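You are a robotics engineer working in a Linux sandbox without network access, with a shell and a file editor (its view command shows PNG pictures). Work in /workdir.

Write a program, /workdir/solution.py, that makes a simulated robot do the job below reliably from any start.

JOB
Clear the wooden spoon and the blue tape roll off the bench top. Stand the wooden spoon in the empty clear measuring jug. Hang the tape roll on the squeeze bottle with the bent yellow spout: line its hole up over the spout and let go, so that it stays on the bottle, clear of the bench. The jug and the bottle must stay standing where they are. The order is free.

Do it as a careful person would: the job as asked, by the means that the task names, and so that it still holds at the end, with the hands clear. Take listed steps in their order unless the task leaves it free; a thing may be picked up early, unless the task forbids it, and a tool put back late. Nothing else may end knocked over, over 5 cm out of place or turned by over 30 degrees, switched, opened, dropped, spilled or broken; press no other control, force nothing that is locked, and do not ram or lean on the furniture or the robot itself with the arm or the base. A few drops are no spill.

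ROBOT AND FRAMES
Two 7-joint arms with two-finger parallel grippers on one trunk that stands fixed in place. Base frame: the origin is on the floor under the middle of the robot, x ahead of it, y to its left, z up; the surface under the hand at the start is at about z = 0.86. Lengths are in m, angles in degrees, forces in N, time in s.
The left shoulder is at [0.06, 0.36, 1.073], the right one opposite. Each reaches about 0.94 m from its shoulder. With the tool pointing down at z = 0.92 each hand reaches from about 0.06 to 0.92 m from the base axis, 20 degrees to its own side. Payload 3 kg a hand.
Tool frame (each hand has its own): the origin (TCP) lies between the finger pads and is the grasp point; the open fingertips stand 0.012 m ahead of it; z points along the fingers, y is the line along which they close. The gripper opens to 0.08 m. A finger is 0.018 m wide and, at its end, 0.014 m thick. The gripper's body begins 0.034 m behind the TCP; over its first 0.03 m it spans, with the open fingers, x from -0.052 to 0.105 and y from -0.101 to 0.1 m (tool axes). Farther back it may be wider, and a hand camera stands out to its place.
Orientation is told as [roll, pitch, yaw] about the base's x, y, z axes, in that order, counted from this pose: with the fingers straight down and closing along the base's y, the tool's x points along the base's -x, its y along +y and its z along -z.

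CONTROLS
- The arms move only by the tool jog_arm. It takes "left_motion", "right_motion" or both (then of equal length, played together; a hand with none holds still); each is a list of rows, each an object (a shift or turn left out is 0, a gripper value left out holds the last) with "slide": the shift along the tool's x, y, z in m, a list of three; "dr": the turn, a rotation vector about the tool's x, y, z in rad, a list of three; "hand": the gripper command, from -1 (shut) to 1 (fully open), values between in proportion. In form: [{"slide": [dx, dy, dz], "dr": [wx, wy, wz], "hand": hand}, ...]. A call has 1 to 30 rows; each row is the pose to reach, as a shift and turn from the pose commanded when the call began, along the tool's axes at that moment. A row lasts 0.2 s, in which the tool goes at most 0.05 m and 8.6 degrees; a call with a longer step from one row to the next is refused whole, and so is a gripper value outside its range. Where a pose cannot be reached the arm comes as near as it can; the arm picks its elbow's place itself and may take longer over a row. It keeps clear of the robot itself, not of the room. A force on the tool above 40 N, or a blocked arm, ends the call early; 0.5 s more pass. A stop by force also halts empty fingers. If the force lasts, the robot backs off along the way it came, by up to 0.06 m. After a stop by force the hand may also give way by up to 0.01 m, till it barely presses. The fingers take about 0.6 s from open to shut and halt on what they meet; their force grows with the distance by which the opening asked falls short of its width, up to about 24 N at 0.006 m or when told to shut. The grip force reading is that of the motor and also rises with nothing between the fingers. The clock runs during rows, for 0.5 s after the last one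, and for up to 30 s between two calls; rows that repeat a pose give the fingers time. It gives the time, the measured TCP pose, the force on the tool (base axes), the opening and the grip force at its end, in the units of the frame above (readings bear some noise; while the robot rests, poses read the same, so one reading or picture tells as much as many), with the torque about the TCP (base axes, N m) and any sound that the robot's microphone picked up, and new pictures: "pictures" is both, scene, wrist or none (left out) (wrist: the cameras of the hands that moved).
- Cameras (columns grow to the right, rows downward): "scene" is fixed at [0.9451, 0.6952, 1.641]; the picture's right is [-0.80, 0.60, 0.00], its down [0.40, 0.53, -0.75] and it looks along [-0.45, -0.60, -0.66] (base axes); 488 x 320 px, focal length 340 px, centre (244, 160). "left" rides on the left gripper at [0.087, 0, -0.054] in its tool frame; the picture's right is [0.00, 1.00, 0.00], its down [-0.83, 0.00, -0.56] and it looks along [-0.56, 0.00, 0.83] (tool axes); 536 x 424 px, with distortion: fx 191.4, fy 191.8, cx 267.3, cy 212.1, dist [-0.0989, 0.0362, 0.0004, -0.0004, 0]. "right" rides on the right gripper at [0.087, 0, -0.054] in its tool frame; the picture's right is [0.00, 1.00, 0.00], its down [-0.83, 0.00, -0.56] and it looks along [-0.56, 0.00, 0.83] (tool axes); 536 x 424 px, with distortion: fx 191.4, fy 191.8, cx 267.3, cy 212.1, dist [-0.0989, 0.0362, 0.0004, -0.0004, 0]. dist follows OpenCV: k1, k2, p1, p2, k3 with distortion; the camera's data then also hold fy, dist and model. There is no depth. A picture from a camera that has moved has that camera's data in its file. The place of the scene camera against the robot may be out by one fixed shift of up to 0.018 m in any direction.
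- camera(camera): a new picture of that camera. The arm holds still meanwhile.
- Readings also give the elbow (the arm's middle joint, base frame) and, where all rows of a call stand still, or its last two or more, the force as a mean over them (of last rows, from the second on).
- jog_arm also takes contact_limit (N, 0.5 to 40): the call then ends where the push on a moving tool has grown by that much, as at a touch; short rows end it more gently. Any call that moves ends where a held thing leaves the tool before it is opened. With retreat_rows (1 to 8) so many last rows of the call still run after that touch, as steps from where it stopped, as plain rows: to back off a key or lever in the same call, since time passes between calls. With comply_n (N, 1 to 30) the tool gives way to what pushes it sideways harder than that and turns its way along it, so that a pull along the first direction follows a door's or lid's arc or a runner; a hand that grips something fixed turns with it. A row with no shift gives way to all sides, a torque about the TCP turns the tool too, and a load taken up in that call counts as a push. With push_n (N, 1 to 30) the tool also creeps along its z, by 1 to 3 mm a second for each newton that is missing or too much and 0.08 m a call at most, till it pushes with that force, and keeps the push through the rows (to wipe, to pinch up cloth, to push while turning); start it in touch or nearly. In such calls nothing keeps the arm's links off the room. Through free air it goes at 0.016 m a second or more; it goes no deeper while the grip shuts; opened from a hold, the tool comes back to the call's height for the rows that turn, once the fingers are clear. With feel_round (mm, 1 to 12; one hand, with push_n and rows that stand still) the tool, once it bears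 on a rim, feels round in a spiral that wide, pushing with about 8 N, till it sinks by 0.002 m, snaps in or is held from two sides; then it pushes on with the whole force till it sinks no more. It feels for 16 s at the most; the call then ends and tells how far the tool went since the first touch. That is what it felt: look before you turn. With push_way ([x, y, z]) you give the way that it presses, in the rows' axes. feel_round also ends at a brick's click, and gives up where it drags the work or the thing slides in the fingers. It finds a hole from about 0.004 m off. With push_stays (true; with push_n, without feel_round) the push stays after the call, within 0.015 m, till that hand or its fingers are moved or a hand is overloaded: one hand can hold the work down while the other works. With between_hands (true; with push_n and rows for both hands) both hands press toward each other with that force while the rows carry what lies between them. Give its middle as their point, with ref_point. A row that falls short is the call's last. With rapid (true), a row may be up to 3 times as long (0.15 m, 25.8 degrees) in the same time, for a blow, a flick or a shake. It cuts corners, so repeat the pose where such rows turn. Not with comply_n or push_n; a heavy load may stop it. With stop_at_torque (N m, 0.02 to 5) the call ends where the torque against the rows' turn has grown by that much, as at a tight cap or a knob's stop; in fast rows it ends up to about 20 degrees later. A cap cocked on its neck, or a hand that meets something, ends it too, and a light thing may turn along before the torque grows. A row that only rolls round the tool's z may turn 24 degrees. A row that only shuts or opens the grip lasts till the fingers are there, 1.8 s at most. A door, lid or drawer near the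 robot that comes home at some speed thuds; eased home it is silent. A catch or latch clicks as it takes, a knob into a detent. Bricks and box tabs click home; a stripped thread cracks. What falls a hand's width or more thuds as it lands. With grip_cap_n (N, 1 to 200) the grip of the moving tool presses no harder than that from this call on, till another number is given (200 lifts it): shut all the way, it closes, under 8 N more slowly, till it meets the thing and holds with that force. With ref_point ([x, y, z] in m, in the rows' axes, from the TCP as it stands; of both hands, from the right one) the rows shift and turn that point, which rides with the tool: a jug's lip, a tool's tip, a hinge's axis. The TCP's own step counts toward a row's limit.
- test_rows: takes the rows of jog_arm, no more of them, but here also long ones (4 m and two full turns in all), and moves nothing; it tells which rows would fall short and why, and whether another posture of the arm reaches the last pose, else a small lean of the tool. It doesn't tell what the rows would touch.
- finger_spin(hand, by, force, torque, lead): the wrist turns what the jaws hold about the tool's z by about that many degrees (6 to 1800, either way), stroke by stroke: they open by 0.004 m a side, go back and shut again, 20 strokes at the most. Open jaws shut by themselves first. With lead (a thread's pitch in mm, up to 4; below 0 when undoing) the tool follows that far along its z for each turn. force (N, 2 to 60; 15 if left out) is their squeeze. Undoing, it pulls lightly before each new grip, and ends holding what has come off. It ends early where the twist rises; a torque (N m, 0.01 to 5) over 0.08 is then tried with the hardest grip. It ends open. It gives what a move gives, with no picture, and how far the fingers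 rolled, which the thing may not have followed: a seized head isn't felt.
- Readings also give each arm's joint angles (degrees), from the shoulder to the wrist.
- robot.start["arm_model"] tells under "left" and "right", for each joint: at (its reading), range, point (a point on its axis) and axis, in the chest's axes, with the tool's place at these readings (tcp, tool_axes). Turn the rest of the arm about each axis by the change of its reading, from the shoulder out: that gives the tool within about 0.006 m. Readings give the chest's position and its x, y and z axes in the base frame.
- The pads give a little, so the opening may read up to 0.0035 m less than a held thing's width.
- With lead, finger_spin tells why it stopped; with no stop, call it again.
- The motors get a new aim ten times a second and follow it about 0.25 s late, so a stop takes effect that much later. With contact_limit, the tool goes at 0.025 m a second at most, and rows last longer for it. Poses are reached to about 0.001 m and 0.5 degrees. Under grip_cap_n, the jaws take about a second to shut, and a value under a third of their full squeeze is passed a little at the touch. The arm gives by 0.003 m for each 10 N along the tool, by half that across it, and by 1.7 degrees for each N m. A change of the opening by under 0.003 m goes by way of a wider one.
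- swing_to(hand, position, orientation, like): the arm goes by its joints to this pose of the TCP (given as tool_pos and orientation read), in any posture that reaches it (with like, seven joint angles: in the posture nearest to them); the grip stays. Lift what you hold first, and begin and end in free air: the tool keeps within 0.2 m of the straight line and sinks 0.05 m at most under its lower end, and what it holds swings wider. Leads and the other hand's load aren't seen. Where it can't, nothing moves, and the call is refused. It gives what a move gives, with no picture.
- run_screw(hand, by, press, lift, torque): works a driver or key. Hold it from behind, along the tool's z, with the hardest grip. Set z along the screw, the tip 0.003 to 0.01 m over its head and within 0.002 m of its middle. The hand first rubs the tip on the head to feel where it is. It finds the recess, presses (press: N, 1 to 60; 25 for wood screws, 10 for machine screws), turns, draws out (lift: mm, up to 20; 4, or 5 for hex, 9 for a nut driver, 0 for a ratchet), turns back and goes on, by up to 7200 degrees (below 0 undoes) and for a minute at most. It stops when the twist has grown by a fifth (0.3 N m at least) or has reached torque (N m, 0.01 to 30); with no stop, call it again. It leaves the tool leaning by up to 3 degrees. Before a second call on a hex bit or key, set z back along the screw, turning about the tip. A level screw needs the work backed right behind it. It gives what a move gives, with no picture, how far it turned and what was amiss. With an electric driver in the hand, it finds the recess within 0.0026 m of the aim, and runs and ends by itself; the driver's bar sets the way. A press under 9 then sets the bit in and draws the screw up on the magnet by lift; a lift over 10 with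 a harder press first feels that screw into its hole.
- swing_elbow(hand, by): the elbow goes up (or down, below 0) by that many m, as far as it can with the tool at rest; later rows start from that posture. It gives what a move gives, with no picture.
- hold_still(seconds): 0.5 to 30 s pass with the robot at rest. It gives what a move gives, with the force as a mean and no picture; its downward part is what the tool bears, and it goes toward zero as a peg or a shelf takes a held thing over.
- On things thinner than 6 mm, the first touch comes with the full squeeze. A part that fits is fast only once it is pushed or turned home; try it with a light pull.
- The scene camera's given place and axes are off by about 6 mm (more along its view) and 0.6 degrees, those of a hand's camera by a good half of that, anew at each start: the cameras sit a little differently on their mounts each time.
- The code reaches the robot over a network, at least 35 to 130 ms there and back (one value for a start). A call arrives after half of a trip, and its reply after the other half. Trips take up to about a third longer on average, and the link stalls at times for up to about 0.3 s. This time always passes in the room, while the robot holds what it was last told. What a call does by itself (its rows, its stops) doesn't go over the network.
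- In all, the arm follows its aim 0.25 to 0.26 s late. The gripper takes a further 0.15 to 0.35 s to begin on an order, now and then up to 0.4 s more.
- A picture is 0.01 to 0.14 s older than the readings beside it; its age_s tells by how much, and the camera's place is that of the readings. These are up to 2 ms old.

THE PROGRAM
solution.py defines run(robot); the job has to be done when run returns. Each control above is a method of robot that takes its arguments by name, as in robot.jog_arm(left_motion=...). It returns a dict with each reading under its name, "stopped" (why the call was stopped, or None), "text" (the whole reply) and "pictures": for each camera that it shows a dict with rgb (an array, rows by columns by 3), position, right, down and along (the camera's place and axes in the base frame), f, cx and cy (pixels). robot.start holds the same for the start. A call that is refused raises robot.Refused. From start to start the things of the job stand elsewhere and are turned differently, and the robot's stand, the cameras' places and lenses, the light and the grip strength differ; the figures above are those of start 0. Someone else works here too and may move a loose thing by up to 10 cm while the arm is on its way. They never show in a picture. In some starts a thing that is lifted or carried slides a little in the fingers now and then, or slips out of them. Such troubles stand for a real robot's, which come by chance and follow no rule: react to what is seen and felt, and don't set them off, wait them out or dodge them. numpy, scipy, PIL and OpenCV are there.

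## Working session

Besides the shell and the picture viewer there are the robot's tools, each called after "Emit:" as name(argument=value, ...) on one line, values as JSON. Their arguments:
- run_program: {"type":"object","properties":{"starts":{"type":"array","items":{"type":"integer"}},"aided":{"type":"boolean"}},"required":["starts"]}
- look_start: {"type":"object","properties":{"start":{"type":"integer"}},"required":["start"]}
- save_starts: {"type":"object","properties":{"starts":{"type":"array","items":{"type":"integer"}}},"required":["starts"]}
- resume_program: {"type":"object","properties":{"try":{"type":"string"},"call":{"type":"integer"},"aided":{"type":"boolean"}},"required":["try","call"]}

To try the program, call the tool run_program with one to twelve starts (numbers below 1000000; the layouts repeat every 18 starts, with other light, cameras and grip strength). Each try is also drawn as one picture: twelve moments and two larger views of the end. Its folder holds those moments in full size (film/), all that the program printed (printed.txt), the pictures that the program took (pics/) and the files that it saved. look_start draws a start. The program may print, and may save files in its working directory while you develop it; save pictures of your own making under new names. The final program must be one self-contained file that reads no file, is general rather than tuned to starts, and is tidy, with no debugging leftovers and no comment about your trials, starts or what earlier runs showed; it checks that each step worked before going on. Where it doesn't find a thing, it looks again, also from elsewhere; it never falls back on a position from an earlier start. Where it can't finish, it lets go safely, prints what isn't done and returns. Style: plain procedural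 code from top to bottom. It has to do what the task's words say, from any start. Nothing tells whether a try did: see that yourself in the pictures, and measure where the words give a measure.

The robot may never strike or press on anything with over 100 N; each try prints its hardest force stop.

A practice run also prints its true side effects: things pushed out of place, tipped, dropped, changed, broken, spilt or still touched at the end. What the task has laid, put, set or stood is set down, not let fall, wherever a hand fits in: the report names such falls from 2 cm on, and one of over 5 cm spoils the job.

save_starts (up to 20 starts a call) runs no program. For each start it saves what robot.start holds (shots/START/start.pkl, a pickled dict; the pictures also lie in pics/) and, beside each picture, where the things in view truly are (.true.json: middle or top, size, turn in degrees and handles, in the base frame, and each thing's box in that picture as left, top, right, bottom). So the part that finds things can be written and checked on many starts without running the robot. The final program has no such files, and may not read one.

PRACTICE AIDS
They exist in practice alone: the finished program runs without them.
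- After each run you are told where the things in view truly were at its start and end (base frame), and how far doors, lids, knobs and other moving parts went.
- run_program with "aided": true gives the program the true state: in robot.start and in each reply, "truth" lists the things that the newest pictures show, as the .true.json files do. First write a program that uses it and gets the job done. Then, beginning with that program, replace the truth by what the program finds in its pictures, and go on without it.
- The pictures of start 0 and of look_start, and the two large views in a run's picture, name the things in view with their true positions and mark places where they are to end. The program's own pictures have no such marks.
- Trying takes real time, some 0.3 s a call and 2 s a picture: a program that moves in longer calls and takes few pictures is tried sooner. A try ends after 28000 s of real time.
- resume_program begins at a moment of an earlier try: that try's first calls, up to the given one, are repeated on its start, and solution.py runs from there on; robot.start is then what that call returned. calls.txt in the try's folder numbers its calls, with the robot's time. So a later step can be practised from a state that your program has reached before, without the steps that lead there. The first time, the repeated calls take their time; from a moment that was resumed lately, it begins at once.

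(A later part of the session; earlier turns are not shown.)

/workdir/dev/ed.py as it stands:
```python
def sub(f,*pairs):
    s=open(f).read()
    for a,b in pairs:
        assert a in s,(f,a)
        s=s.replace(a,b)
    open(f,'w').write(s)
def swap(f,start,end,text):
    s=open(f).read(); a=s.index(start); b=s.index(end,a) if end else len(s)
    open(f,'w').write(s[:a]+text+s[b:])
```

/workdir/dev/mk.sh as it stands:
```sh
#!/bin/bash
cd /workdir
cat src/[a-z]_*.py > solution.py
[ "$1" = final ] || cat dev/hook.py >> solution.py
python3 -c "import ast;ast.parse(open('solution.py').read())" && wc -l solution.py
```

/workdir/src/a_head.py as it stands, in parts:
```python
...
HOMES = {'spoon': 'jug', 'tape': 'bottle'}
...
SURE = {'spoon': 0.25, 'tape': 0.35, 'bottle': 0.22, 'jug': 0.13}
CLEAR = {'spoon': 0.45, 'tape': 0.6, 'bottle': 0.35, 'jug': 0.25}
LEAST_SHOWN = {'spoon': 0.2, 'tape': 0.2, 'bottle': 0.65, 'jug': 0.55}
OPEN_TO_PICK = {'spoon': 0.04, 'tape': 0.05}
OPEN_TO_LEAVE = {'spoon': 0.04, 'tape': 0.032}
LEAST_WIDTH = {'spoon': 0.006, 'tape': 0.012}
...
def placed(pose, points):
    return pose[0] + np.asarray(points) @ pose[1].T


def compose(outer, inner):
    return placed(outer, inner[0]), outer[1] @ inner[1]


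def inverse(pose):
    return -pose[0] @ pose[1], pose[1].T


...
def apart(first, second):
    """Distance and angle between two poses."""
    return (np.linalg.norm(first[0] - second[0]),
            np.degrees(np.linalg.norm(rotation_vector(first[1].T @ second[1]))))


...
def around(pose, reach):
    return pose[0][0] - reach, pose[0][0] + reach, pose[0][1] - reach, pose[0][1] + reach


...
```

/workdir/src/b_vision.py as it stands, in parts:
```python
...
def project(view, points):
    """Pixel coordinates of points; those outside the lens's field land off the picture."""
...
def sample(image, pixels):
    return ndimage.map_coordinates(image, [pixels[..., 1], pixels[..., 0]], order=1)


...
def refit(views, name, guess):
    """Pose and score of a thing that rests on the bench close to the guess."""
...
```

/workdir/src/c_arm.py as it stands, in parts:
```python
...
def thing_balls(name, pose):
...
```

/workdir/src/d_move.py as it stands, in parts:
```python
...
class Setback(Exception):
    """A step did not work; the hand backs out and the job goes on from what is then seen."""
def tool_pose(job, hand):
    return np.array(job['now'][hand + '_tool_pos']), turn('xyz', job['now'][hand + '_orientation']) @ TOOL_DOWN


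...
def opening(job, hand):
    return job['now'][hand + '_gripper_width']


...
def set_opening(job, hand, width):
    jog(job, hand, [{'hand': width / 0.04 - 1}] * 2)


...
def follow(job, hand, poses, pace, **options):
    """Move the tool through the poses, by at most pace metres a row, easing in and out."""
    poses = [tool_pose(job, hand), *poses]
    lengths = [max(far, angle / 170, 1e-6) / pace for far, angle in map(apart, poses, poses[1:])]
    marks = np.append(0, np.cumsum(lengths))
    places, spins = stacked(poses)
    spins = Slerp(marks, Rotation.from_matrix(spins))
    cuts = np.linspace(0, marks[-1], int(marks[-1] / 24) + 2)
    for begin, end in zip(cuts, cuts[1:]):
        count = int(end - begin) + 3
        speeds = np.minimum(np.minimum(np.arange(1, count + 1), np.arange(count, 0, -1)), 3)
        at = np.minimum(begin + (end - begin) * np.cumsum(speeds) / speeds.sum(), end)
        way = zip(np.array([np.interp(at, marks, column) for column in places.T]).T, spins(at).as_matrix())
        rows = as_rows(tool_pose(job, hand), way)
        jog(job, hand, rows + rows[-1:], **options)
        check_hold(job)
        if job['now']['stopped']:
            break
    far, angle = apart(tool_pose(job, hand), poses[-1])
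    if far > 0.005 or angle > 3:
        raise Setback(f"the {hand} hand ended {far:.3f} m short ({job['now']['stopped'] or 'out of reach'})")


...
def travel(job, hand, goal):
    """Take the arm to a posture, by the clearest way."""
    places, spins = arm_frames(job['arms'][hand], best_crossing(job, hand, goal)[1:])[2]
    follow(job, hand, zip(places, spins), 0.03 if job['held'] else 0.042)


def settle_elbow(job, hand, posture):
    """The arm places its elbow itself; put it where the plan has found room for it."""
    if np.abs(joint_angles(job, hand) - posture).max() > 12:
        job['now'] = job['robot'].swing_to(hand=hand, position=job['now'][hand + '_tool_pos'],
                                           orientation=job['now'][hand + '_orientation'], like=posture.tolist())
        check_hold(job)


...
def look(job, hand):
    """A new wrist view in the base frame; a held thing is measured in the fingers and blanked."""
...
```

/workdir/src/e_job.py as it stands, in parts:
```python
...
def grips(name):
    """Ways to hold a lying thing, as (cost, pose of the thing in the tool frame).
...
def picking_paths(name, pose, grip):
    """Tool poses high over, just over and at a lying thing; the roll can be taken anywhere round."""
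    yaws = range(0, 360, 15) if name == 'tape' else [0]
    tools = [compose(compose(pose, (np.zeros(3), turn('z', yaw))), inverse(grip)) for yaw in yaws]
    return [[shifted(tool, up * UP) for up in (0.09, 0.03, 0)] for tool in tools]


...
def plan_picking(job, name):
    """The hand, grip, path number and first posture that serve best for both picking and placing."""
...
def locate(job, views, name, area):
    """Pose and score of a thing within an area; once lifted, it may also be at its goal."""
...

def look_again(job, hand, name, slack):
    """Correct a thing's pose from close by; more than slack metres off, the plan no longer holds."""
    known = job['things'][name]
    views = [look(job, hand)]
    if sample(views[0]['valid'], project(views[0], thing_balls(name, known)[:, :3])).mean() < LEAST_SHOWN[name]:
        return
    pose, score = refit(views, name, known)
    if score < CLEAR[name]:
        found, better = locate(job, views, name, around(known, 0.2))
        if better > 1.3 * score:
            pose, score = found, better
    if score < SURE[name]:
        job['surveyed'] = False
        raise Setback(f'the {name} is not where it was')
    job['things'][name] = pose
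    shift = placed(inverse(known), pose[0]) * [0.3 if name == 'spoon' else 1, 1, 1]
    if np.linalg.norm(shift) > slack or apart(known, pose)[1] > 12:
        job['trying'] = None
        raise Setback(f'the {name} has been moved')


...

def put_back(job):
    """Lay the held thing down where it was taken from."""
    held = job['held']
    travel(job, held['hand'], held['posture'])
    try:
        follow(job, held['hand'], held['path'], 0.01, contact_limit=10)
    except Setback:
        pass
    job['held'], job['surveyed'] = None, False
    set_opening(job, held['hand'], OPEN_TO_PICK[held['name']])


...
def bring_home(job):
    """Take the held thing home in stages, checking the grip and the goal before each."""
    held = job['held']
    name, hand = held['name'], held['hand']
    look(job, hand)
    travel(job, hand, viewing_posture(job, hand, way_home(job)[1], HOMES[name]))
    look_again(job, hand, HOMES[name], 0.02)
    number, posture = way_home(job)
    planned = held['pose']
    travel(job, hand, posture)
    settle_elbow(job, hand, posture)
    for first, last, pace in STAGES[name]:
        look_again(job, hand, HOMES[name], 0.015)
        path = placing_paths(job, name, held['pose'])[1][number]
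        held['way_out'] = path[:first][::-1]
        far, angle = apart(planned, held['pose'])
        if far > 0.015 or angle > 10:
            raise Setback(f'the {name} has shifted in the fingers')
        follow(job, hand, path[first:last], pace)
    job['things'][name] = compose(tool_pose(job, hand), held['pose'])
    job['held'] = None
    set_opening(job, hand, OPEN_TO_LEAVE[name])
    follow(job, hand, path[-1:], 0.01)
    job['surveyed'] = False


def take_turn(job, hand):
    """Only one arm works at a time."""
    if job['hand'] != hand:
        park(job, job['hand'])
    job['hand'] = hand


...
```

```bash
cd /workdir && sed -n '22,42p' runs/014_start4/all.txt | cut -c1-170; sed -n '36,50p' runs/014_start4/calls.txt | cut -c1-250
```

```text
35 t70.9 r 10 [0.6661, -0.4034, 1.0795] [-0.1, 50.8, -65.2] F[0.1, 0.3, 0.1] w0.04 g0.1 0
36 t71.9 l 2 [0.3508, 0.6201, 1.2703] [-0.2, 0.3, 0.1] F[0.4, 0.0, 0.1] w0.0798 g0.0 0
37 t75.5 r 15 [0.3482, -0.6197, 1.2686] [0.1, -0.1, -0.1] F[-0.1, -0.9, 0.9] w0.04 g0.1 0
38 t77.1 r 2 [0.3489, -0.62, 1.2683] [0.1, -0.1, -0.1] F[0.0, -0.2, 0.0] w0.0797 g0.1 0
39 t81.6 l 19 [0.6452, 0.1016, 1.2064] [0.1, 14.7, -0.1] F[-0.4, 0.4, -0.6] w0.0798 g0.1 0
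40 t86.1 l 19 [0.3513, 0.6164, 1.2689] [-0.1, 0.0, -0.1] F[0.1, -0.7, -0.1] w0.0798 g0.0 0
41 t87.2 l 2 [0.3515, 0.6163, 1.269] [-0.1, 0.0, -0.1] F[-0.3, 0.1, 0.0] w0.0798 g0.0 0
42 t88.2 r 2 [0.349, -0.62, 1.2682] [0.1, -0.1, -0.1] F[-0.4, 0.2, 0.5] w0.0797 g0.1 0
43 t92.7 l 19 [0.6525, 0.1005, 1.2042] [-0.1, 15.1, 0.1] F[0.4, -0.2, 0.5] w0.0798 g0.0 0
45 t95.8 l 12 [0.6472, 0.4423, 1.2071] [0.0, 14.9, -0.3] F[-0.4, -0.2, -0.9] w0.0798 g0.1 0
47 t99.2 l 12 [0.3514, 0.6165, 1.2735] [0.1, 0.2, 0.2] F[-0.8, 0.0, -0.3] w0.0798 g0.1 0
48 t100.2 l 2 [0.3517, 0.6166, 1.2732] [0.1, 0.2, 0.1] F[0.4, 0.1, -0.2] w0.0798 g0.1 0
49 t101.2 r 2 [0.349, -0.62, 1.2682] [0.1, -0.1, -0.1] F[-0.1, -0.1, 0.1] w0.0797 g0.1 0
50 t105.7 l 19 [0.6524, 0.1009, 1.2037] [0.0, 14.6, 0.2] F[-0.8, 0.8, 0.2] w0.0798 g0.1 0
52 t108.9 l 12 [0.6485, 0.4419, 1.204] [-0.3, 15.2, -0.3] F[0.1, -0.2, -1.1] w0.0798 g0.1 0
54 t112.0 l 12 [0.3495, 0.6188, 1.2728] [0.2, 0.0, 0.0] F[0.1, -0.4, 1.5] w0.0798 g0.0 0
55 t116.5 r 19 [0.6488, -0.1007, 1.209] [0.0, 15.1, 0.1] F[0.1, 0.4, 0.3] w0.0797 g0.0 0
57 t119.7 r 12 [0.6488, -0.4393, 1.2035] [0.2, 14.8, 0.3] F[0.4, -0.6, 0.0] w0.0797 g0.1 0
59 t122.9 r 12 [0.3524, -0.6179, 1.271] [0.0, 0.0, -0.2] F[0.0, -0.2, 0.0] w0.0797 g0.0 0
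60 t127.7 l 2 [0.3499, 0.6187, 1.2728] [0.2, 0.1, 0.0] F[0.0, 0.2, -1.2] w0.0498 g0.1 0
61 t131.2 l 14 [0.6078, 0.4945, 0.9658] [0.2, -20.2, 15.2] F[0.2, -0.5, 0.1] w0.0498 g0.0 0
36 71.9 s jog_arm
37 75.5 s jog_arm
38 77.1 s jog_arm
39 81.6 s jog_arm
40 86.1 s jog_arm
41 87.2 s jog_arm
42 88.2 s jog_arm
43 92.7 s jog_arm
44 92.8 s camera
45 95.8 s jog_arm
46 95.9 s camera
47 99.2 s jog_arm
48 100.2 s jog_arm
49 101.2 s jog_arm
50 105.7 s jog_arm
```

```bash
cd /workdir && cat > /tmp/e1.py <<'EOF'
exec(open('dev/ed.py').read())
sub('src/d_move.py',
("""    if far > 0.005 or angle > 3:""","""    if far > 0.005 + 0.02 * apart(poses[0], poses[-1])[0] or angle > 3:"""))
swap('src/e_job.py','def look_again','def put_back','''def strayed(name, known, pose):
    """How far a thing lies from its known place; a spoon moved along its handle matters less."""
    return np.linalg.norm(placed(inverse(known), pose[0]) * [0.3 if name == 'spoon' else 1, 1, 1])


def look_again(job, hand, name):
    """Find a thing anew from close by; where it has been moved, the plan no longer holds."""
    known = job['things'][name]
    views = [look(job, hand)]
    pose, score = refit(views, name, known)
    if score < CLEAR[name]:
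        found, better = locate(job, views, name, around(known, 0.2))
        if better > 1.3 * score:
            pose, score = found, better
    if score < SURE[name]:
        job['surveyed'] = False
        raise Setback(f'the {name} is not where it was')
    job['things'][name] = pose
    if strayed(name, known, pose) > 0.02 or apart(known, pose)[1] > 12:
        job['trying'] = None
        raise Setback(f'the {name} has been moved')


def check_place(job, hand, name):
    """Make sure that a thing is still in its place, if enough of it shows past the hand."""
    known = job['things'][name]
    view = look(job, hand)
    if sample(view['valid'], project(view, thing_balls(name, known)[:, :3])).mean() > LEAST_SHOWN[name]:
        pose, score = refit([view], name, known)
        if score < 0.7 * SURE[name] or strayed(name, known, pose) > 0.007:
            job['trying'] = None
            raise Setback(f'the {name} has left its place')


def pick_up(job, name):
    hand, style, grip, number, posture = plan_picking(job, name)
    take_turn(job, hand)
    job['trying'] = name, hand, style
    set_opening(job, hand, OPEN_TO_PICK[name])
    travel(job, hand, posture)
    settle_elbow(job, hand, posture)
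    look_again(job, hand, name)
    path = picking_paths(name, job['things'][name], grip)[number]
    follow(job, hand, [path[1]], 0.02)
    check_place(job, hand, name)
    follow(job, hand, [path[2]], 0.02, contact_limit=4)
    check_place(job, hand, name)
    set_opening(job, hand, 0)
    if not LEAST_WIDTH[name] < opening(job, hand) < 2.6 * LEAST_WIDTH[name]:
        set_opening(job, hand, OPEN_TO_PICK[name])
        raise Setback(f'the fingers did not close on the {name}')
    grip = compose(inverse(tool_pose(job, hand)), job['things'].pop(name))
    grip[0][1] = grips(name)[style][1][0][1]
    job['held'] = {'name': name, 'hand': hand, 'pose': grip, 'path': path, 'posture': posture, 'way_out': []}
    job['lifted'].add(name)
    follow(job, hand, [path[0]], 0.015)


''')
sub('src/e_job.py',
("look_again(job, hand, HOMES[name], 0.02)","look_again(job, hand, HOMES[name])"),
("look_again(job, hand, HOMES[name], 0.015)","check_place(job, hand, HOMES[name])"),
("""    job['held'] = None
    set_opening(job, hand, OPEN_TO_LEAVE[name])
    follow(job, hand, path[-1:], 0.01)
    job['surveyed'] = False
""","""    job.update(held=None, trying=None, surveyed=False)
    set_opening(job, hand, OPEN_TO_LEAVE[name])
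    follow(job, hand, path[-1:], 0.01)
"""))
EOF
python3 /tmp/e1.py && bash dev/mk.sh
```

```text
1102 solution.py
```

Emit:
run_program(starts=[1,2,5,6,7,8], aided=true)

```text
start 1: the program ran to its end; ended at 370 s after 195 calls; force stops 1, the hardest at 40 N; side effects: none; picture: runs/015_start1/film.png
truly, at the start (base frame, m): wooden spoon middle [0.783, -0.043, 0.868], turned -97.0 degrees; cloudy jug top [0.607, -0.212, 0.864], turned 15.0 degrees; masking tape roll middle [0.611, 0.215, 0.869], turned -138.0 degrees; wash bottle middle [0.779, 0.188, 0.965], turned -121.0 degrees; cloudy measuring jug middle [0.594, -0.215, 0.915], turned 15.0 degrees
truly, at the end (base frame, m): wooden spoon middle [0.569, -0.174, 0.983], turned -47.0 degrees; masking tape roll middle [0.783, 0.187, 1.004], turned -71.0 degrees; wash bottle middle [0.778, 0.188, 0.965], turned -121.0 degrees
truly, parts that move: upright clamp handle slides from 0 (shut) to -43 (open) mm: 0 at the start, 0 to 0 on the way, 0 at the end; upright clamp screw turns from 0 (shut) to 3700 (open) degrees: 7.3 at the start, 7.3 to 7.3 on the way, 7.3 at the end; upper belt switch turns from -50 (shut) to 50 (open) degrees: 0 at the start, 0 to 0 on the way, 0 at the end; lower belt switch turns from -50 (shut) to 50 (open) degrees: 0 at the start, 0 to 0 on the way, 0 at the end; belt speed switch turns from -45 (shut) to 45 (open) degrees: -45 at the start, -45 to -45 on the way, -45 at the end; upright clamp pad slides from -58 (shut) to 42 (open) mm: 0.1 at the start, 0.1 to 0.1 on the way, 0.1 at the end; middle clamp screw turns from 0 (shut) to 3700 (open) degrees: 7.3 at the start, 7.3 to 7.3 on the way, 7.3 at the end; middle clamp handle slides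 from 0 (shut) to -43 (open) mm: 0 at the start, 0 to 0 on the way, 0 at the end
Setback: the left hand ended 0.021 m short (stopped in row 3 (left hand): the force on the tool changed by as much as was asked; the commanded pose now lies on the row's line, as far along as the tool got) @21
Setback: the left hand ended 0.025 m short (stopped in row 2 (left hand): the force on the tool changed by as much as was asked; the commanded pose now lies on the row's line, as far along as the tool got) @28
Setback: the spoon has left its place @37
Setback: the left hand ended 0.026 m short (stopped in row 2 (left hand): the force on the tool changed by as much as was asked; the commanded pose now lies on the row's line, as far along as the tool got) @44
Setback: the spoon has left its place @52
Setback: the spoon has left its place @60
Setback: the left hand ended 0.006 m short (stopped in row 5 (left hand): the force on the tool changed by as much as was asked; the commanded pose now lies on the row's line, as far along as the tool got) @67
Setback: the left hand ended 0.025 m short (stopped in row 2 (left hand): the force on the tool changed by as much as was asked; the commanded pose now lies on the row's line, as far along as the tool got) @75
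Setback: the left hand ended 0.026 m short (stopped in row 2 (left hand): the force on the tool changed by as much as was asked; the commanded pose now lies on the row's line, as far along as the tool got) @83
Setback: the left hand ended 0.025 m short (stopped in row 2 (left hand): the force on the tool passed its limit at 40 N (the readings are from after the stop); the commanded pose is now the measured one) @90
Setback: the tape cannot be brought home in this grip @101
Setback: the spoon has shifted in the fingers @171
Done: the spoon is at the jug. @195
Done: the tape is at the bottle. @195

start 2: the program ran to its end; ended at 250 s after 124 calls; force stops 0; side effects: none; picture: runs/015_start2/film.png
truly, at the start (base frame, m): wooden spoon middle [0.49, -0.005, 0.868], turned -75.0 degrees; cloudy jug top [0.5, -0.417, 0.864], turned -17.0 degrees; masking tape roll middle [0.534, 0.344, 0.869], turned 104.0 degrees; wash bottle middle [0.641, 0.177, 0.965], turned -95.0 degrees; dispenser trigger middle [0.937, -0.17, 1.057], turned to -0.0 degrees (shut 0.0, open 8.0); upright clamp handle middle [0.807, 0.069, 1.062], slid to 0.0 (shut 0.0, open -0.043); upright clamp screw middle [0.818, 0.068, 0.986], turned to 7.3 degrees (shut 0.0, open 3700.0); batter dispenser middle [0.976, -0.149, 1.037], turned -153.0 degrees; cloudy measuring jug middle [0.487, -0.413, 0.915], turned -17.0 degrees; right clamp middle [0.768, -0.273, 0.816], turned 98.0 degrees; blender button middle [1.036, -0.398, 1.19], slid to -0.0 (shut 0.0, open 0.003); middle clamp middle [0.756, -0.047, 0.816], turned 52.0 degrees
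truly, at the end (base frame, m): wooden spoon middle [0.475, -0.369, 0.982], turned -61.0 degrees; masking tape roll middle [0.642, 0.179, 1.004], turned 180.0 degrees; wash bottle middle [0.641, 0.177, 0.965], turned -95.0 degrees; cloudy measuring jug middle [0.488, -0.414, 0.915], turned -17.0 degrees
truly, parts that move: dispenser trigger turns from 0 (shut) to 8 (open) degrees: -0 at the start, -0 to -0 on the way, -0 at the end; upright clamp handle slides from 0 (shut) to -43 (open) mm: 0 at the start, 0 to 0 on the way, 0 at the end; upright clamp screw turns from 0 (shut) to 3700 (open) degrees: 7.3 at the start, 7.3 to 7.3 on the way, 7.3 at the end; blender button slides from 0 (shut) to 3 (open) mm: -0 at the start, -0 to -0 on the way, -0 at the end; upright clamp pad slides from -58 (shut) to 42 (open) mm: 0.1 at the start, 0.1 to 0.1 on the way, 0.1 at the end; upper belt switch turns from -50 (shut) to 50 (open) degrees: 0 at the start, 0 to 0 on the way, 0 at the end; lower belt switch turns from -50 (shut) to 50 (open) degrees: 0 at the start, 0 to 0 on the way, 0 at the end; belt speed switch turns from -45 (shut) to 45 (open) degrees: -45 at the start, -45 to -45 on the way, -45 at the end
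Setback: the spoon cannot be brought home in this grip @25
Setback: the spoon has left its place @48
Setback: the spoon has been moved @52
Done: the spoon is at the jug. @124
Done: the tape is at the bottle. @124

start 5: the program ran to its end; ended at 182 s after 89 calls; force stops 0; side effects: none; picture: runs/015_start5/film.png
truly, at the start (base frame, m): wooden spoon middle [0.732, -0.047, 0.868], turned -91.0 degrees; cloudy jug top [0.575, -0.185, 0.864], turned 20.0 degrees; masking tape roll middle [0.743, 0.331, 0.869], turned -23.0 degrees; wash bottle middle [0.592, 0.005, 0.965], turned -108.0 degrees; cloudy measuring jug middle [0.563, -0.19, 0.915], turned 20.0 degrees; upright clamp handle middle [0.907, 0.019, 1.062], slid to 0.0 (shut 0.0, open -0.043)
truly, at the end (base frame, m): wooden spoon middle [0.617, -0.218, 0.983], turned 140.0 degrees; cloudy jug top [0.574, -0.184, 0.864], turned 21.0 degrees; masking tape roll middle [0.592, 0.007, 1.004], turned 36.0 degrees; wash bottle middle [0.592, 0.005, 0.965], turned -108.0 degrees
truly, parts that move: upright clamp handle slides from 0 (shut) to -43 (open) mm: 0 at the start, 0 to 0 on the way, 0 at the end; upright clamp screw turns from 0 (shut) to 3700 (open) degrees: 7.3 at the start, 7.3 to 7.3 on the way, 7.3 at the end; upright clamp pad slides from -58 (shut) to 42 (open) mm: 0.1 at the start, 0.1 to 0.1 on the way, 0.1 at the end; dispenser trigger turns from 0 (shut) to 8 (open) degrees: -0 at the start, -0 to -0 on the way, -0 at the end; upper belt switch turns from -50 (shut) to 50 (open) degrees: 0 at the start, 0 to 0 on the way, 0 at the end; lower belt switch turns from -50 (shut) to 50 (open) degrees: 0 at the start, 0 to 0 on the way, 0 at the end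; belt speed switch turns from -45 (shut) to 45 (open) degrees: -45 at the start, -45 to -45 on the way, -45 at the end; middle clamp screw turns from 0 (shut) to 3700 (open) degrees: 7.3 at the start, 7.3 to 7.3 on the way, 7.3 at the end
Done: the spoon is at the jug. @89
Done: the tape is at the bottle. @89

start 6: the program ran to its end; ended at 281 s after 138 calls; force stops 0; side effects: none; picture: runs/015_start6/film.png
truly, at the start (base frame, m): wooden spoon middle [0.628, -0.003, 0.868], turned 83.0 degrees; masking tape roll middle [0.787, 0.382, 0.869], turned -171.0 degrees; wash bottle middle [0.73, 0.149, 0.965], turned -90.0 degrees; upright clamp handle middle [0.907, 0.019, 1.062], slid to 0.0 (shut 0.0, open -0.043); cloudy measuring jug middle [0.562, -0.42, 0.915], turned -151.0 degrees; upright clamp screw middle [0.918, 0.018, 0.986], turned to 7.3 degrees (shut 0.0, open 3700.0)
truly, at the end (base frame, m): wooden spoon middle [0.534, -0.479, 0.982], turned 73.0 degrees; masking tape roll middle [0.734, 0.152, 1.004], turned -71.0 degrees; wash bottle middle [0.729, 0.151, 0.965], turned -86.0 degrees
truly, parts that move: upright clamp handle slides from 0 (shut) to -43 (open) mm: 0 at the start, 0 to 0 on the way, 0 at the end; upright clamp screw turns from 0 (shut) to 3700 (open) degrees: 7.3 at the start, 7.3 to 7.3 on the way, 7.3 at the end; upright clamp pad slides from -58 (shut) to 42 (open) mm: 0.1 at the start, 0.1 to 0.1 on the way, 0.1 at the end; dispenser trigger turns from 0 (shut) to 8 (open) degrees: -0 at the start, -0 to -0 on the way, -0 at the end; upper belt switch turns from -50 (shut) to 50 (open) degrees: 0 at the start, 0 to 0 on the way, 0 at the end; lower belt switch turns from -50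 (shut) to 50 (open) degrees: 0 at the start, 0 to 0 on the way, 0 at the end; belt speed switch turns from -45 (shut) to 45 (open) degrees: -45 at the start, -45 to -45 on the way, -45 at the end; middle clamp screw turns from 0 (shut) to 3700 (open) degrees: 7.3 at the start, 7.3 to 7.3 on the way, 7.3 at the end
Setback: the tape cannot be brought home in this grip @57
Setback: the tape cannot be brought home in this grip @84
Done: the spoon is at the jug. @138
Done: the tape is at the bottle. @138

start 7: the program ran to its end; ended at 366 s after 200 calls; force stops 0; side effects: none; picture: runs/015_start7/film.png
truly, at the start (base frame, m): wooden spoon middle [0.589, 0.099, 0.868], turned 113.0 degrees; cloudy jug top [0.751, -0.391, 0.864], turned 113.0 degrees; masking tape roll middle [0.862, 0.377, 0.869], turned -140.0 degrees; wash bottle middle [0.753, 0.163, 0.965], turned -179.0 degrees
truly, at the end (base frame, m): wooden spoon middle [0.728, -0.44, 0.982], turned 65.0 degrees; masking tape roll middle [0.866, 0.385, 0.869], turned -132.0 degrees; wash bottle middle [0.748, 0.165, 0.965], turned -174.0 degrees
truly, parts that move: upright clamp handle slides from 0 (shut) to -43 (open) mm: 0 at the start, 0 to 0 on the way, 0 at the end; upright clamp screw turns from 0 (shut) to 3700 (open) degrees: 7.3 at the start, 7.3 to 7.3 on the way, 7.3 at the end; upper belt switch turns from -50 (shut) to 50 (open) degrees: 0 at the start, 0 to 0 on the way, 0 at the end; lower belt switch turns from -50 (shut) to 50 (open) degrees: 0 at the start, 0 to 0 on the way, 0 at the end; belt speed switch turns from -45 (shut) to 45 (open) degrees: -45 at the start, -45 to -45 on the way, -45 at the end; upright clamp pad slides from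 -58 (shut) to 42 (open) mm: 0.1 at the start, 0.1 to 0.1 on the way, 0.1 at the end; dispenser trigger turns from 0 (shut) to 8 (open) degrees: -0 at the start, -0 to -0 on the way, -0 at the end; right clamp screw turns from 0 (shut) to 3700 (open) degrees: 7.3 at the start, 7.3 to 7.3 on the way, 7.3 at the end
Setback: the tape cannot be brought home in this grip @57
Setback: the left hand ended 0.008 m short (out of reach) @94
While backing out: the left hand ended 0.008 m short (out of reach) @95
Setback: the left hand ended 0.008 m short (out of reach) @105
While backing out: the left hand ended 0.008 m short (out of reach) @106
Setback: the left hand ended 0.007 m short (out of reach) @116
While backing out: the left hand ended 0.008 m short (out of reach) @117
Setback: the left hand ended 0.007 m short (out of reach) @127
While backing out: the left hand ended 0.008 m short (out of reach) @128
Setback: the left hand ended 0.008 m short (out of reach) @138
While backing out: the left hand ended 0.009 m short (out of reach) @139
Setback: the left hand ended 0.007 m short (out of reach) @149
While backing out: the left hand ended 0.007 m short (out of reach) @150
Setback: the left hand ended 0.008 m short (out of reach) @160
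While backing out: the left hand ended 0.008 m short (out of reach) @161
Setback: the left hand ended 0.007 m short (out of reach) @171
While backing out: the left hand ended 0.007 m short (out of reach) @172
Setback: the left hand ended 0.007 m short (out of reach) @182
While backing out: the left hand ended 0.007 m short (out of reach) @183
Done: the spoon is at the jug. @200
Not done: the tape is not at the bottle. @200

start 8: the program ran to its end; ended at 362 s after 232 calls; force stops 1, the hardest at 40 N; side effects: none; picture: runs/015_start8/film.png
truly, at the start (base frame, m): wooden spoon middle [0.558, 0.012, 0.868], turned -89.0 degrees; cloudy jug top [0.585, -0.247, 0.864], turned 3.0 degrees; masking tape roll middle [0.72, 0.443, 0.869], turned -150.0 degrees; wash bottle middle [0.532, 0.226, 0.965], turned -168.0 degrees; cloudy measuring jug middle [0.572, -0.248, 0.915], turned 3.0 degrees; upright clamp handle middle [0.857, 0.069, 1.062], slid to 0.0 (shut 0.0, open -0.043); upright clamp screw middle [0.868, 0.068, 0.986], turned to 7.3 degrees (shut 0.0, open 3700.0)
truly, at the end (base frame, m): wooden spoon middle [0.56, 0.012, 0.868], turned -89.0 degrees; cloudy jug top [0.585, -0.247, 0.864], turned 3.0 degrees; masking tape roll middle [0.532, 0.227, 1.004], turned -123.0 degrees; wash bottle middle [0.532, 0.226, 0.965], turned -168.0 degrees; upright clamp middle [0.829, 0.068, 0.872], turned -89.0 degrees; middle clamp middle [0.806, -0.047, 0.816], turned 52.0 degrees; cloudy measuring jug middle [0.572, -0.248, 0.915], turned 3.0 degrees; upright clamp pad middle [0.868, 0.068, 0.882], slid to 0.0001 (shut -0.058, open 0.042); upright clamp screw middle [0.868, 0.068, 0.986], turned to 7.3 degrees (shut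 0.0, open 3700.0); upright clamp handle middle [0.857, 0.069, 1.062], slid to 0.0 (shut 0.0, open -0.043); right clamp middle [0.818, -0.273, 0.816], turned 98.0 degrees
truly, parts that move: upright clamp handle slides from 0 (shut) to -43 (open) mm: 0 at the start, 0 to 0 on the way, 0 at the end; upright clamp screw turns from 0 (shut) to 3700 (open) degrees: 7.3 at the start, 7.3 to 7.3 on the way, 7.3 at the end; upright clamp pad slides from -58 (shut) to 42 (open) mm: 0.1 at the start, 0.1 to 0.1 on the way, 0.1 at the end; dispenser trigger turns from 0 (shut) to 8 (open) degrees: -0 at the start, -0 to -0 on the way, -0 at the end; upper belt switch turns from -50 (shut) to 50 (open) degrees: 0 at the start, 0 to 0 on the way, 0 at the end; lower belt switch turns from -50 (shut) to 50 (open) degrees: 0 at the start, 0 to 0 on the way, 0 at the end; belt speed switch turns from -45 (shut) to 45 (open) degrees: -45 at the start, -45 to -45 on the way, -45 at the end; middle clamp screw turns from 0 (shut) to 3700 (open) degrees: 7.3 at the start, 7.3 to 7.3 on the way, 7.3 at the end
Setback: the spoon has left its place @21
Setback: the spoon has left its place @29
Setback: the spoon has left its place @38
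Setback: the spoon has left its place @46
Setback: the spoon has left its place @54
Setback: the spoon has left its place @62
Setback: the spoon has left its place @70
Setback: the spoon has left its place @78
Setback: the spoon has left its place @86
Setback: the spoon has left its place @94
Setback: the spoon cannot be brought home in this grip @142
Setback: the spoon has left its place @167
Setback: the spoon has left its place @175
Setback: the spoon has left its place @183
Setback: the spoon has left its place @191
Setback: the spoon has left its place @199
Setback: the spoon has left its place @207
Setback: the spoon has left its place @215
Setback: the spoon has left its place @223
Setback: the spoon has left its place @231
Not done: the spoon is not at the jug. @232
Done: the tape is at the bottle. @232
```

```bash
cd /workdir && cut -c1-150 runs/015_start1/log.txt | head -90
```

```text
  locate jug [ 0.608 -0.212  0.86 ] 0.3
  locate bottle [0.77  0.175 0.86 ] 0.5
  locate spoon [ 0.783 -0.044  0.866] 0.6
  locate tape [0.61  0.215 0.869] 0.88
plan spoon left style 13 path 0 [ 30.  60. -19.  44.  25.  77.  98.] t 30.5
  swing 17 1.4s [-1.  0.  2. -1. -1. -0.  0.] [ 0.   0.1 -0.2]
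  refit 18 spoon s0.63 [-0.9 -3.7] 0.3 err [-1 -5  0]
  refit 20 spoon s0.61 [0. 1.] -0.2 err [-1 -4  0]
STOP 21 45.2 stopped in row 3 (left hand): the force on the tool changed by as much as was asked; the commanded pose now lies on the row's line, as fa
>> Setback: the left hand ended 0.021 m short (stopped in row 3 (left hand): the force on the tool changed by as much as was asked; the commanded pose
plan spoon left style 5 path 0 [ 29.  58. -15.  47.  34.  73.  95.] t 47.4
  refit 25 spoon s0.71 [0.3 1. ] -0.0 err [-1 -4  0]
  refit 27 spoon s0.53 [-0.2  0.2] -0.2 err [-1 -3  0]
STOP 28 53.8 stopped in row 2 (left hand): the force on the tool changed by as much as was asked; the commanded pose now lies on the row's line, as fa
>> Setback: the left hand ended 0.025 m short (stopped in row 2 (left hand): the force on the tool changed by as much as was asked; the commanded pose
plan spoon left style 10 path 0 [ 20.  62.  10.  41.  11.  72. -76.] t 55.7
  refit 33 spoon s0.67 [1.3 6.7] -0.1 err [1 3 0]
  refit 35 spoon s0.51 [0.8 0.6] 0.2 err [2 4 0]
STOP 36 70.6 stopped in row 5 (left hand): the force on the tool changed by as much as was asked; the commanded pose now lies on the row's line, as fa
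  refit 37 spoon s0.44 [-17.2   4.5] 11.0 err [-16   8   0]
>> Setback: the spoon has left its place
plan spoon left style 0 path 0 [ 21.  63.   6.  36.   2.  79. -73.] t 72.7
  refit 41 spoon s0.66 [ 0.3 -2.6] 0.1 err [1 1 0]
  refit 43 spoon s0.50 [-0.4 -0.7] -0.0 err [1 0 0]
STOP 44 81.2 stopped in row 2 (left hand): the force on the tool changed by as much as was asked; the commanded pose now lies on the row's line, as fa
>> Setback: the left hand ended 0.026 m short (stopped in row 2 (left hand): the force on the tool changed by as much as was asked; the commanded pose
plan spoon left style 10 path 0 [ 19.  62.  10.  41.  11.  72. -76.] t 83.4
  refit 48 spoon s0.66 [0.2 1.6] 0.0 err [1 2 0]
  refit 50 spoon s0.50 [-0.   0.3] 0.1 err [1 2 0]
STOP 51 93.2 stopped in row 5 (left hand): the force on the tool changed by as much as was asked; the commanded pose now lies on the row's line, as fa
  refit 52 spoon s0.39 [-15.4  -6.3] 8.6 err [-14  -4   0]
>> Setback: the spoon has left its place
plan spoon left style 10 path 0 [ 19.  61.  10.  41.  11.  72. -76.] t 95.5
  refit 56 spoon s0.66 [0.1 0.5] -0.1 err [1 3 0]
  refit 58 spoon s0.50 [-0.2  1.1] 0.1 err [1 4 0]
STOP 59 105.2 stopped in row 5 (left hand): the force on the tool changed by as much as was asked; the commanded pose now lies on the row's line, as f
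  refit 60 spoon s0.42 [-21.8   2.4] 13.1 err [-21   5   0]
>> Setback: the spoon has left its place
plan spoon left style 10 path 0 [ 19.  61.  10.  41.  11.  72. -76.] t 107.3
  refit 64 spoon s0.67 [-0.  1.] 0.1 err [1 4 0]
  refit 66 spoon s0.52 [0.4 1.3] 0.0 err [2 5 0]
STOP 67 116.7 stopped in row 5 (left hand): the force on the tool changed by as much as was asked; the commanded pose now lies on the row's line, as f
>> Setback: the left hand ended 0.006 m short (stopped in row 5 (left hand): the force on the tool changed by as much as was asked; the commanded pose
plan spoon left style 1 path 0 [ 28.  63. -13.  36.  19.  79. 102.] t 118.9
  refit 72 spoon s0.66 [-2.  -6.9] -0.2 err [-1 -3  0]
  refit 74 spoon s0.52 [-1.7 -8.6] -0.5 err [ -2 -12   0]
STOP 75 133.2 stopped in row 2 (left hand): the force on the tool changed by as much as was asked; the commanded pose now lies on the row's line, as f
>> Setback: the left hand ended 0.025 m short (stopped in row 2 (left hand): the force on the tool changed by as much as was asked; the commanded pose
plan spoon left style 4 path 0 [ 17.  57.  10.  49.  11.  70. -79.] t 135.1
  refit 80 spoon s0.64 [2.  5.9] 0.2 err [1 3 0]
  refit 82 spoon s0.42 [-0.5 -2.9] -0.3 err [1 0 0]
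STOP 83 149.3 stopped in row 2 (left hand): the force on the tool changed by as much as was asked; the commanded pose now lies on the row's line, as f
>> Setback: the left hand ended 0.026 m short (stopped in row 2 (left hand): the force on the tool changed by as much as was asked; the commanded pose
plan spoon left style 0 path 0 [ 21.  63.   7.  36.   2.  79. -73.] t 151.2
  refit 87 spoon s0.65 [-0.3 -2.4] -0.0 err [1 0 0]
  refit 89 spoon s0.48 [-0.5 -0.2] -0.0 err [0 0 0]
STOP 90 161.3 stopped in row 2 (left hand): the force on the tool passed its limit at 40 N (the readings are from after the stop); the commanded pose 
>> Setback: the left hand ended 0.025 m short (stopped in row 2 (left hand): the force on the tool passed its limit at 40 N (the readings are from aft
plan tape left style 8 path 10 [ 26.  19.  -6. 105.  -2.  75.  -9.] t 163.5
  refit 94 tape s0.98 [0.1 0.7] 0.0 err [-1  1  0]
  refit 96 tape s0.96 [-0.1 -0.4] 0.0 err [-1  0  0]
  refit 98 tape s0.94 [ 0.2 -0.6] 0.0 err [-1  0  0]
  held tape s0.99 [-0.5 47.6  7.5] turn [-0.   0.5 -0. ] w 0.0218 err [0 1 0]
>> Setback: the tape cannot be brought home in this grip
  locate jug [ 0.608 -0.212  0.86 ] 0.32
  locate bottle [0.77  0.175 0.86 ] 0.5
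  locate spoon [ 0.783 -0.044  0.866] 0.59
  locate tape [0.607 0.217 0.869] 0.87 0.08
plan tape left style 6 path 23 [  2.   5.   8. 136.   3.  19.  -8.] t 216.0
  refit 121 tape s0.96 [ 1.  -0.3] 0.0 err [0 0 0]
  refit 123 tape s0.90 [ 0.1 -0.1] 0.0 err [ 0 -1  0]
  refit 125 tape s0.67 [ 0.4 -0.5] 0.0 err [ 0 -1  0]
  held tape s0.88 [  1.1 -49.2   8.7] turn [-0.2 -0.   0.1] w 0.0235 err [ 1 -1  0]
place 0 [ 6. 26.  2. 76.  2. 74. 54.]
  held tape s0.91 [  2.7 -48.3   8.7] turn [ 0.1  0.3 -0. ] w 0.0235 err [-1 -1  0]
  refit 130 bottle s0.60 [0.2 0.1] -0.1 err [-1  0 -1]
place 0 [ 6. 26.  2. 75.  2. 74. 54.]
  held tape s0.88 [  2.6 -48.6   9. ] turn [-0.1  0.1  0. ] w 0.0235 err [ 0 -1  0]
  refit 132 bottle s0.52 [ 0.2 -0.4] 1.6 err [-1  0 -1]
  held tape s0.85 [  3.3 -48.    8.8] turn [-0.2 -0.1  0.1] w 0.0235 err [-2 -1  0]
  refit 134 bottle s0.46 [-0.4 -1.1] 3.9 err [-2 -1 -1]
  held tape s0.83 [  3.4 -48.4   9.4] turn [-0.1 -0.2  0. ] w 0.0235 err [-1 -2  1]
  held tape s0.82 [  2.6 -49.    8.6] turn [ 0.3  0.1 -0.1] w 0.0235 err [-1 -1  0]
  locate jug [ 0.608 -0.212  0.86 ] 0.31
  locate bottle [0.77  0.175 0.86 ] 0.37
  locate spoon [ 0.783 -0.044  0.866] 0.61
  locate tape [0.781 0.187 1.005] 0.14 0.56
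plan spoon right style 8 path 0 [ 35.  60. -26.  45.  28.  76. 113.] t 293.0
  swing 159 1.1s [-1.  1.  1. -3. -1.  1.  1.] [-0.1  0.  -0.1]
  refit 160 spoon s0.66 [ 2.1 -0.6] 0.2 err [ 2 -2  0]
```

View /workdir/runs/015_start1/film.png

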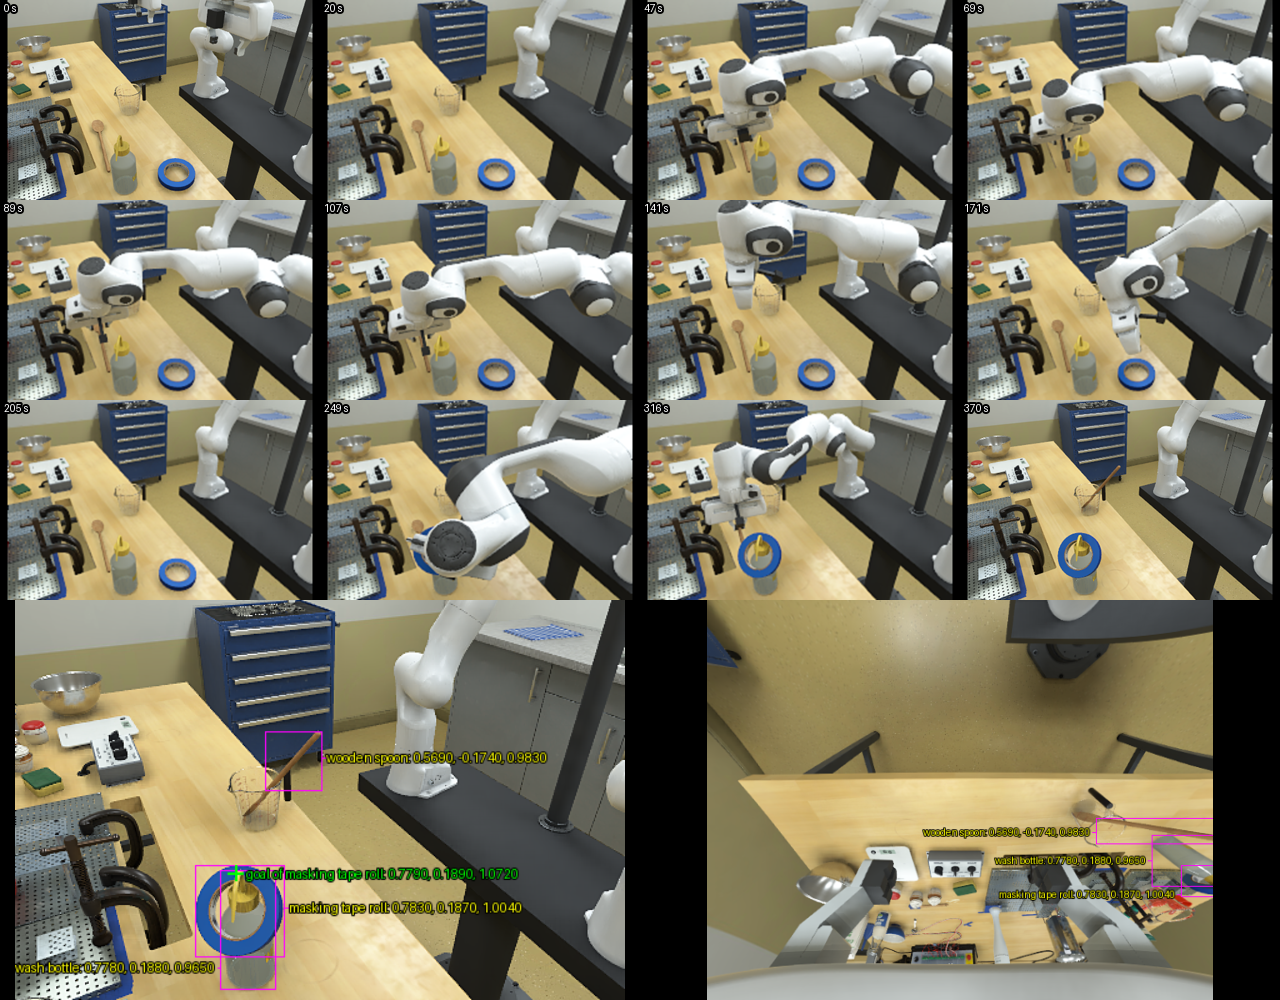

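```bash
cd /workdir && cut -c1-130 runs/015_start8/log.txt | sed -n '1,16p;60,110p'; grep STOP runs/015_start8/log.txt | cut -c1-150
```

```text
  locate jug [ 0.585 -0.247  0.86 ] 0.38
  locate bottle [0.518 0.223 0.86 ] 0.57
  locate spoon [0.56  0.01  0.866] 0.6
  locate tape [0.721 0.441 0.869] 0.89
plan spoon left style 6 path 0 [ 28.  13.   4. 119.   8.  43. -63.] t 29.5
  refit 17 spoon s0.49 [-1.6  5.7] -0.1 err [0 4 0]
  refit 19 spoon s0.44 [ 0.6 -1.2] -0.1 err [1 3 0]
  refit 21 spoon s0.45 [-7.7 -6.7] 5.9 err [-7 -3  0]
>> Setback: the spoon has left its place
plan spoon left style 6 path 0 [ 28.  13.   4. 120.   9.  43. -64.] t 44.8
  refit 25 spoon s0.49 [0.1 0.2] -0.1 err [0 4 0]
  refit 27 spoon s0.43 [ 0. -2.] -0.2 err [0 2 0]
  refit 29 spoon s0.52 [-20.2  -4.9] 12.2 err [-20  -1   0]
>> Setback: the spoon has left its place
plan spoon left style 6 path 0 [ 28.  13.   4. 120.   9.  43. -64.] t 53.9
  swing 33 1.1s [ 0. -0. -0.  0.  0. -0. -0.] [-0.3 -0.2  0.4]
  held tape s0.96 [-0.4 48.5  8.4] turn [0.5 0.1 0.2] w 0.0235 err [0 1 0]
place 1 [  9.  21.   9.  79.   5. 118.  -1.]
  held tape s0.98 [-0.1 48.2  8.1] turn [ 0.1 -0.3  0. ] w 0.0235 err [-1  1  0]
  refit 107 bottle s0.51 [-1.1  0.2] 0.8 err [0 0 0]
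place 1 [  8.  21.   9.  79.   6. 118.  -1.]
  held tape s0.98 [-0.2 48.3  9.4] turn [0.3 3.4 0.1] w 0.0237 err [-1  0  1]
  held tape s0.97 [-0.  48.2  9.5] turn [-0.3 -0.  -0.1] w 0.0237 err [-2  1  1]
  held tape s0.95 [-0.1 48.2  9.7] turn [0.1 0.  0. ] w 0.0237 err [-2  0  1]
  held tape s0.92 [ 0.3 47.9  9.8] turn [-0.  0. -0.] w 0.0237 err [-2  0  1]
  refit 115 bottle s0.46 [-0.6 -0.2] 0.7 err [-1  0  0]
  locate jug [ 0.585 -0.248  0.86 ] 0.37
  locate bottle [0.518 0.222 0.86 ] 0.37
  locate spoon [0.56  0.01  0.866] 0.54
  locate tape [0.532 0.224 1.004] 0.16 0.8
plan spoon right style 1 path 0 [ 43.  27.  -1.  95.  -6.  63. -46.] t 195.0
  swing 134 1.3s [-1. -0.  2.  0. -1. -0.  1.] [ 0.5 -0.1  0.3]
  refit 135 spoon s0.45 [ 0.1 -0.2] -0.0 err [ 2 -2  0]
  refit 137 spoon s0.42 [  0.7 -17.6] 0.4 err [  3 -20   0]
  refit 139 spoon s0.36 [ 0.3 -1.7] 0.3 err [ 2 -4  0]
  held spoon s0.81 [30.2 -1.7  5.9] turn [-0.   8.5  0.6] w 0.0108 err [ 2 22  6]
>> Setback: the spoon cannot be brought home in this grip
STOP 146 224.6 stopped in row 1 (right hand): the force on the tool passed its limit at 40 N (the readings are from after the stop
  locate jug [ 0.585 -0.248  0.86 ] 0.35
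  locate bottle [0.517 0.223 0.86 ] 0.37
  locate spoon [0.562 0.011 0.866] 0.53 0.14
  locate tape [0.532 0.224 1.004] 0.16 0.77
plan spoon left style 6 path 0 [ 28.  14.   4. 119.   8.  44. -63.] t 254.8
  swing 162 1.2s [-2.  0.  3. -0. -1. -0.  1.] [ 0.1 -0.2 -0.1]
  refit 163 spoon s0.47 [-1.3  3.1] -0.1 err [1 2 0]
  refit 165 spoon s0.42 [0.4 2.5] -0.1 err [1 4 0]
  refit 167 spoon s0.51 [-20.2  -0.7] 12.0 err [-19   1   0]
>> Setback: the spoon has left its place
plan spoon left style 6 path 0 [ 28.  13.   4. 119.   8.  44. -64.] t 273.4
  refit 171 spoon s0.47 [-0.3  2. ] 0.0 err [0 4 0]
  refit 173 spoon s0.41 [0.5 1.3] -0.1 err [1 5 0]
  refit 175 spoon s0.48 [-14.   -5.5] 9.1 err [-14  -2   0]
>> Setback: the spoon has left its place
plan spoon left style 6 path 0 [ 27.  13.   4. 119.   9.  43. -64.] t 284.7
  refit 179 spoon s0.46 [ 0.  -1.4] 0.1 err [0 2 0]
  refit 181 spoon s0.43 [0.7 0.2] -0.2 err [1 2 0]
  refit 183 spoon s0.51 [-20.4  -2.1] 12.4 err [-20   0   0]
>> Setback: the spoon has left its place
plan spoon left style 6 path 0 [ 28.  13.   4. 119.   9.  43. -64.] t 295.8
  refit 187 spoon s0.47 [-0.3  2.4] -0.1 err [0 5 0]
  refit 189 spoon s0.43 [ 0.9 -1.8] -0.1 err [1 3 0]
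  refit 191 spoon s0.47 [-13.8  -4.3] 9.1 err [-14   0   0]
>> Setback: the spoon has left its place
plan spoon left style 6 path 0 [ 27.  13.   4. 120.   9.  43. -64.] t 307.0
  refit 195 spoon s0.47 [ 0.  -2.3] 0.1 err [0 2 0]
  refit 197 spoon s0.43 [1.1 2.1] -0.2 err [1 4 0]
  refit 199 spoon s0.53 [-19.5  -2.7] 11.7 err [-19   0   0]
STOP 146 224.6 stopped in row 1 (right hand): the force on the tool passed its limit at 40 N (the readings are from after the stop); the commanded pos
STOP 214 338.3 stopped in row 5 (left hand): the force on the tool changed by as much as was asked; the commanded pose now lies on the row's line, as 
```

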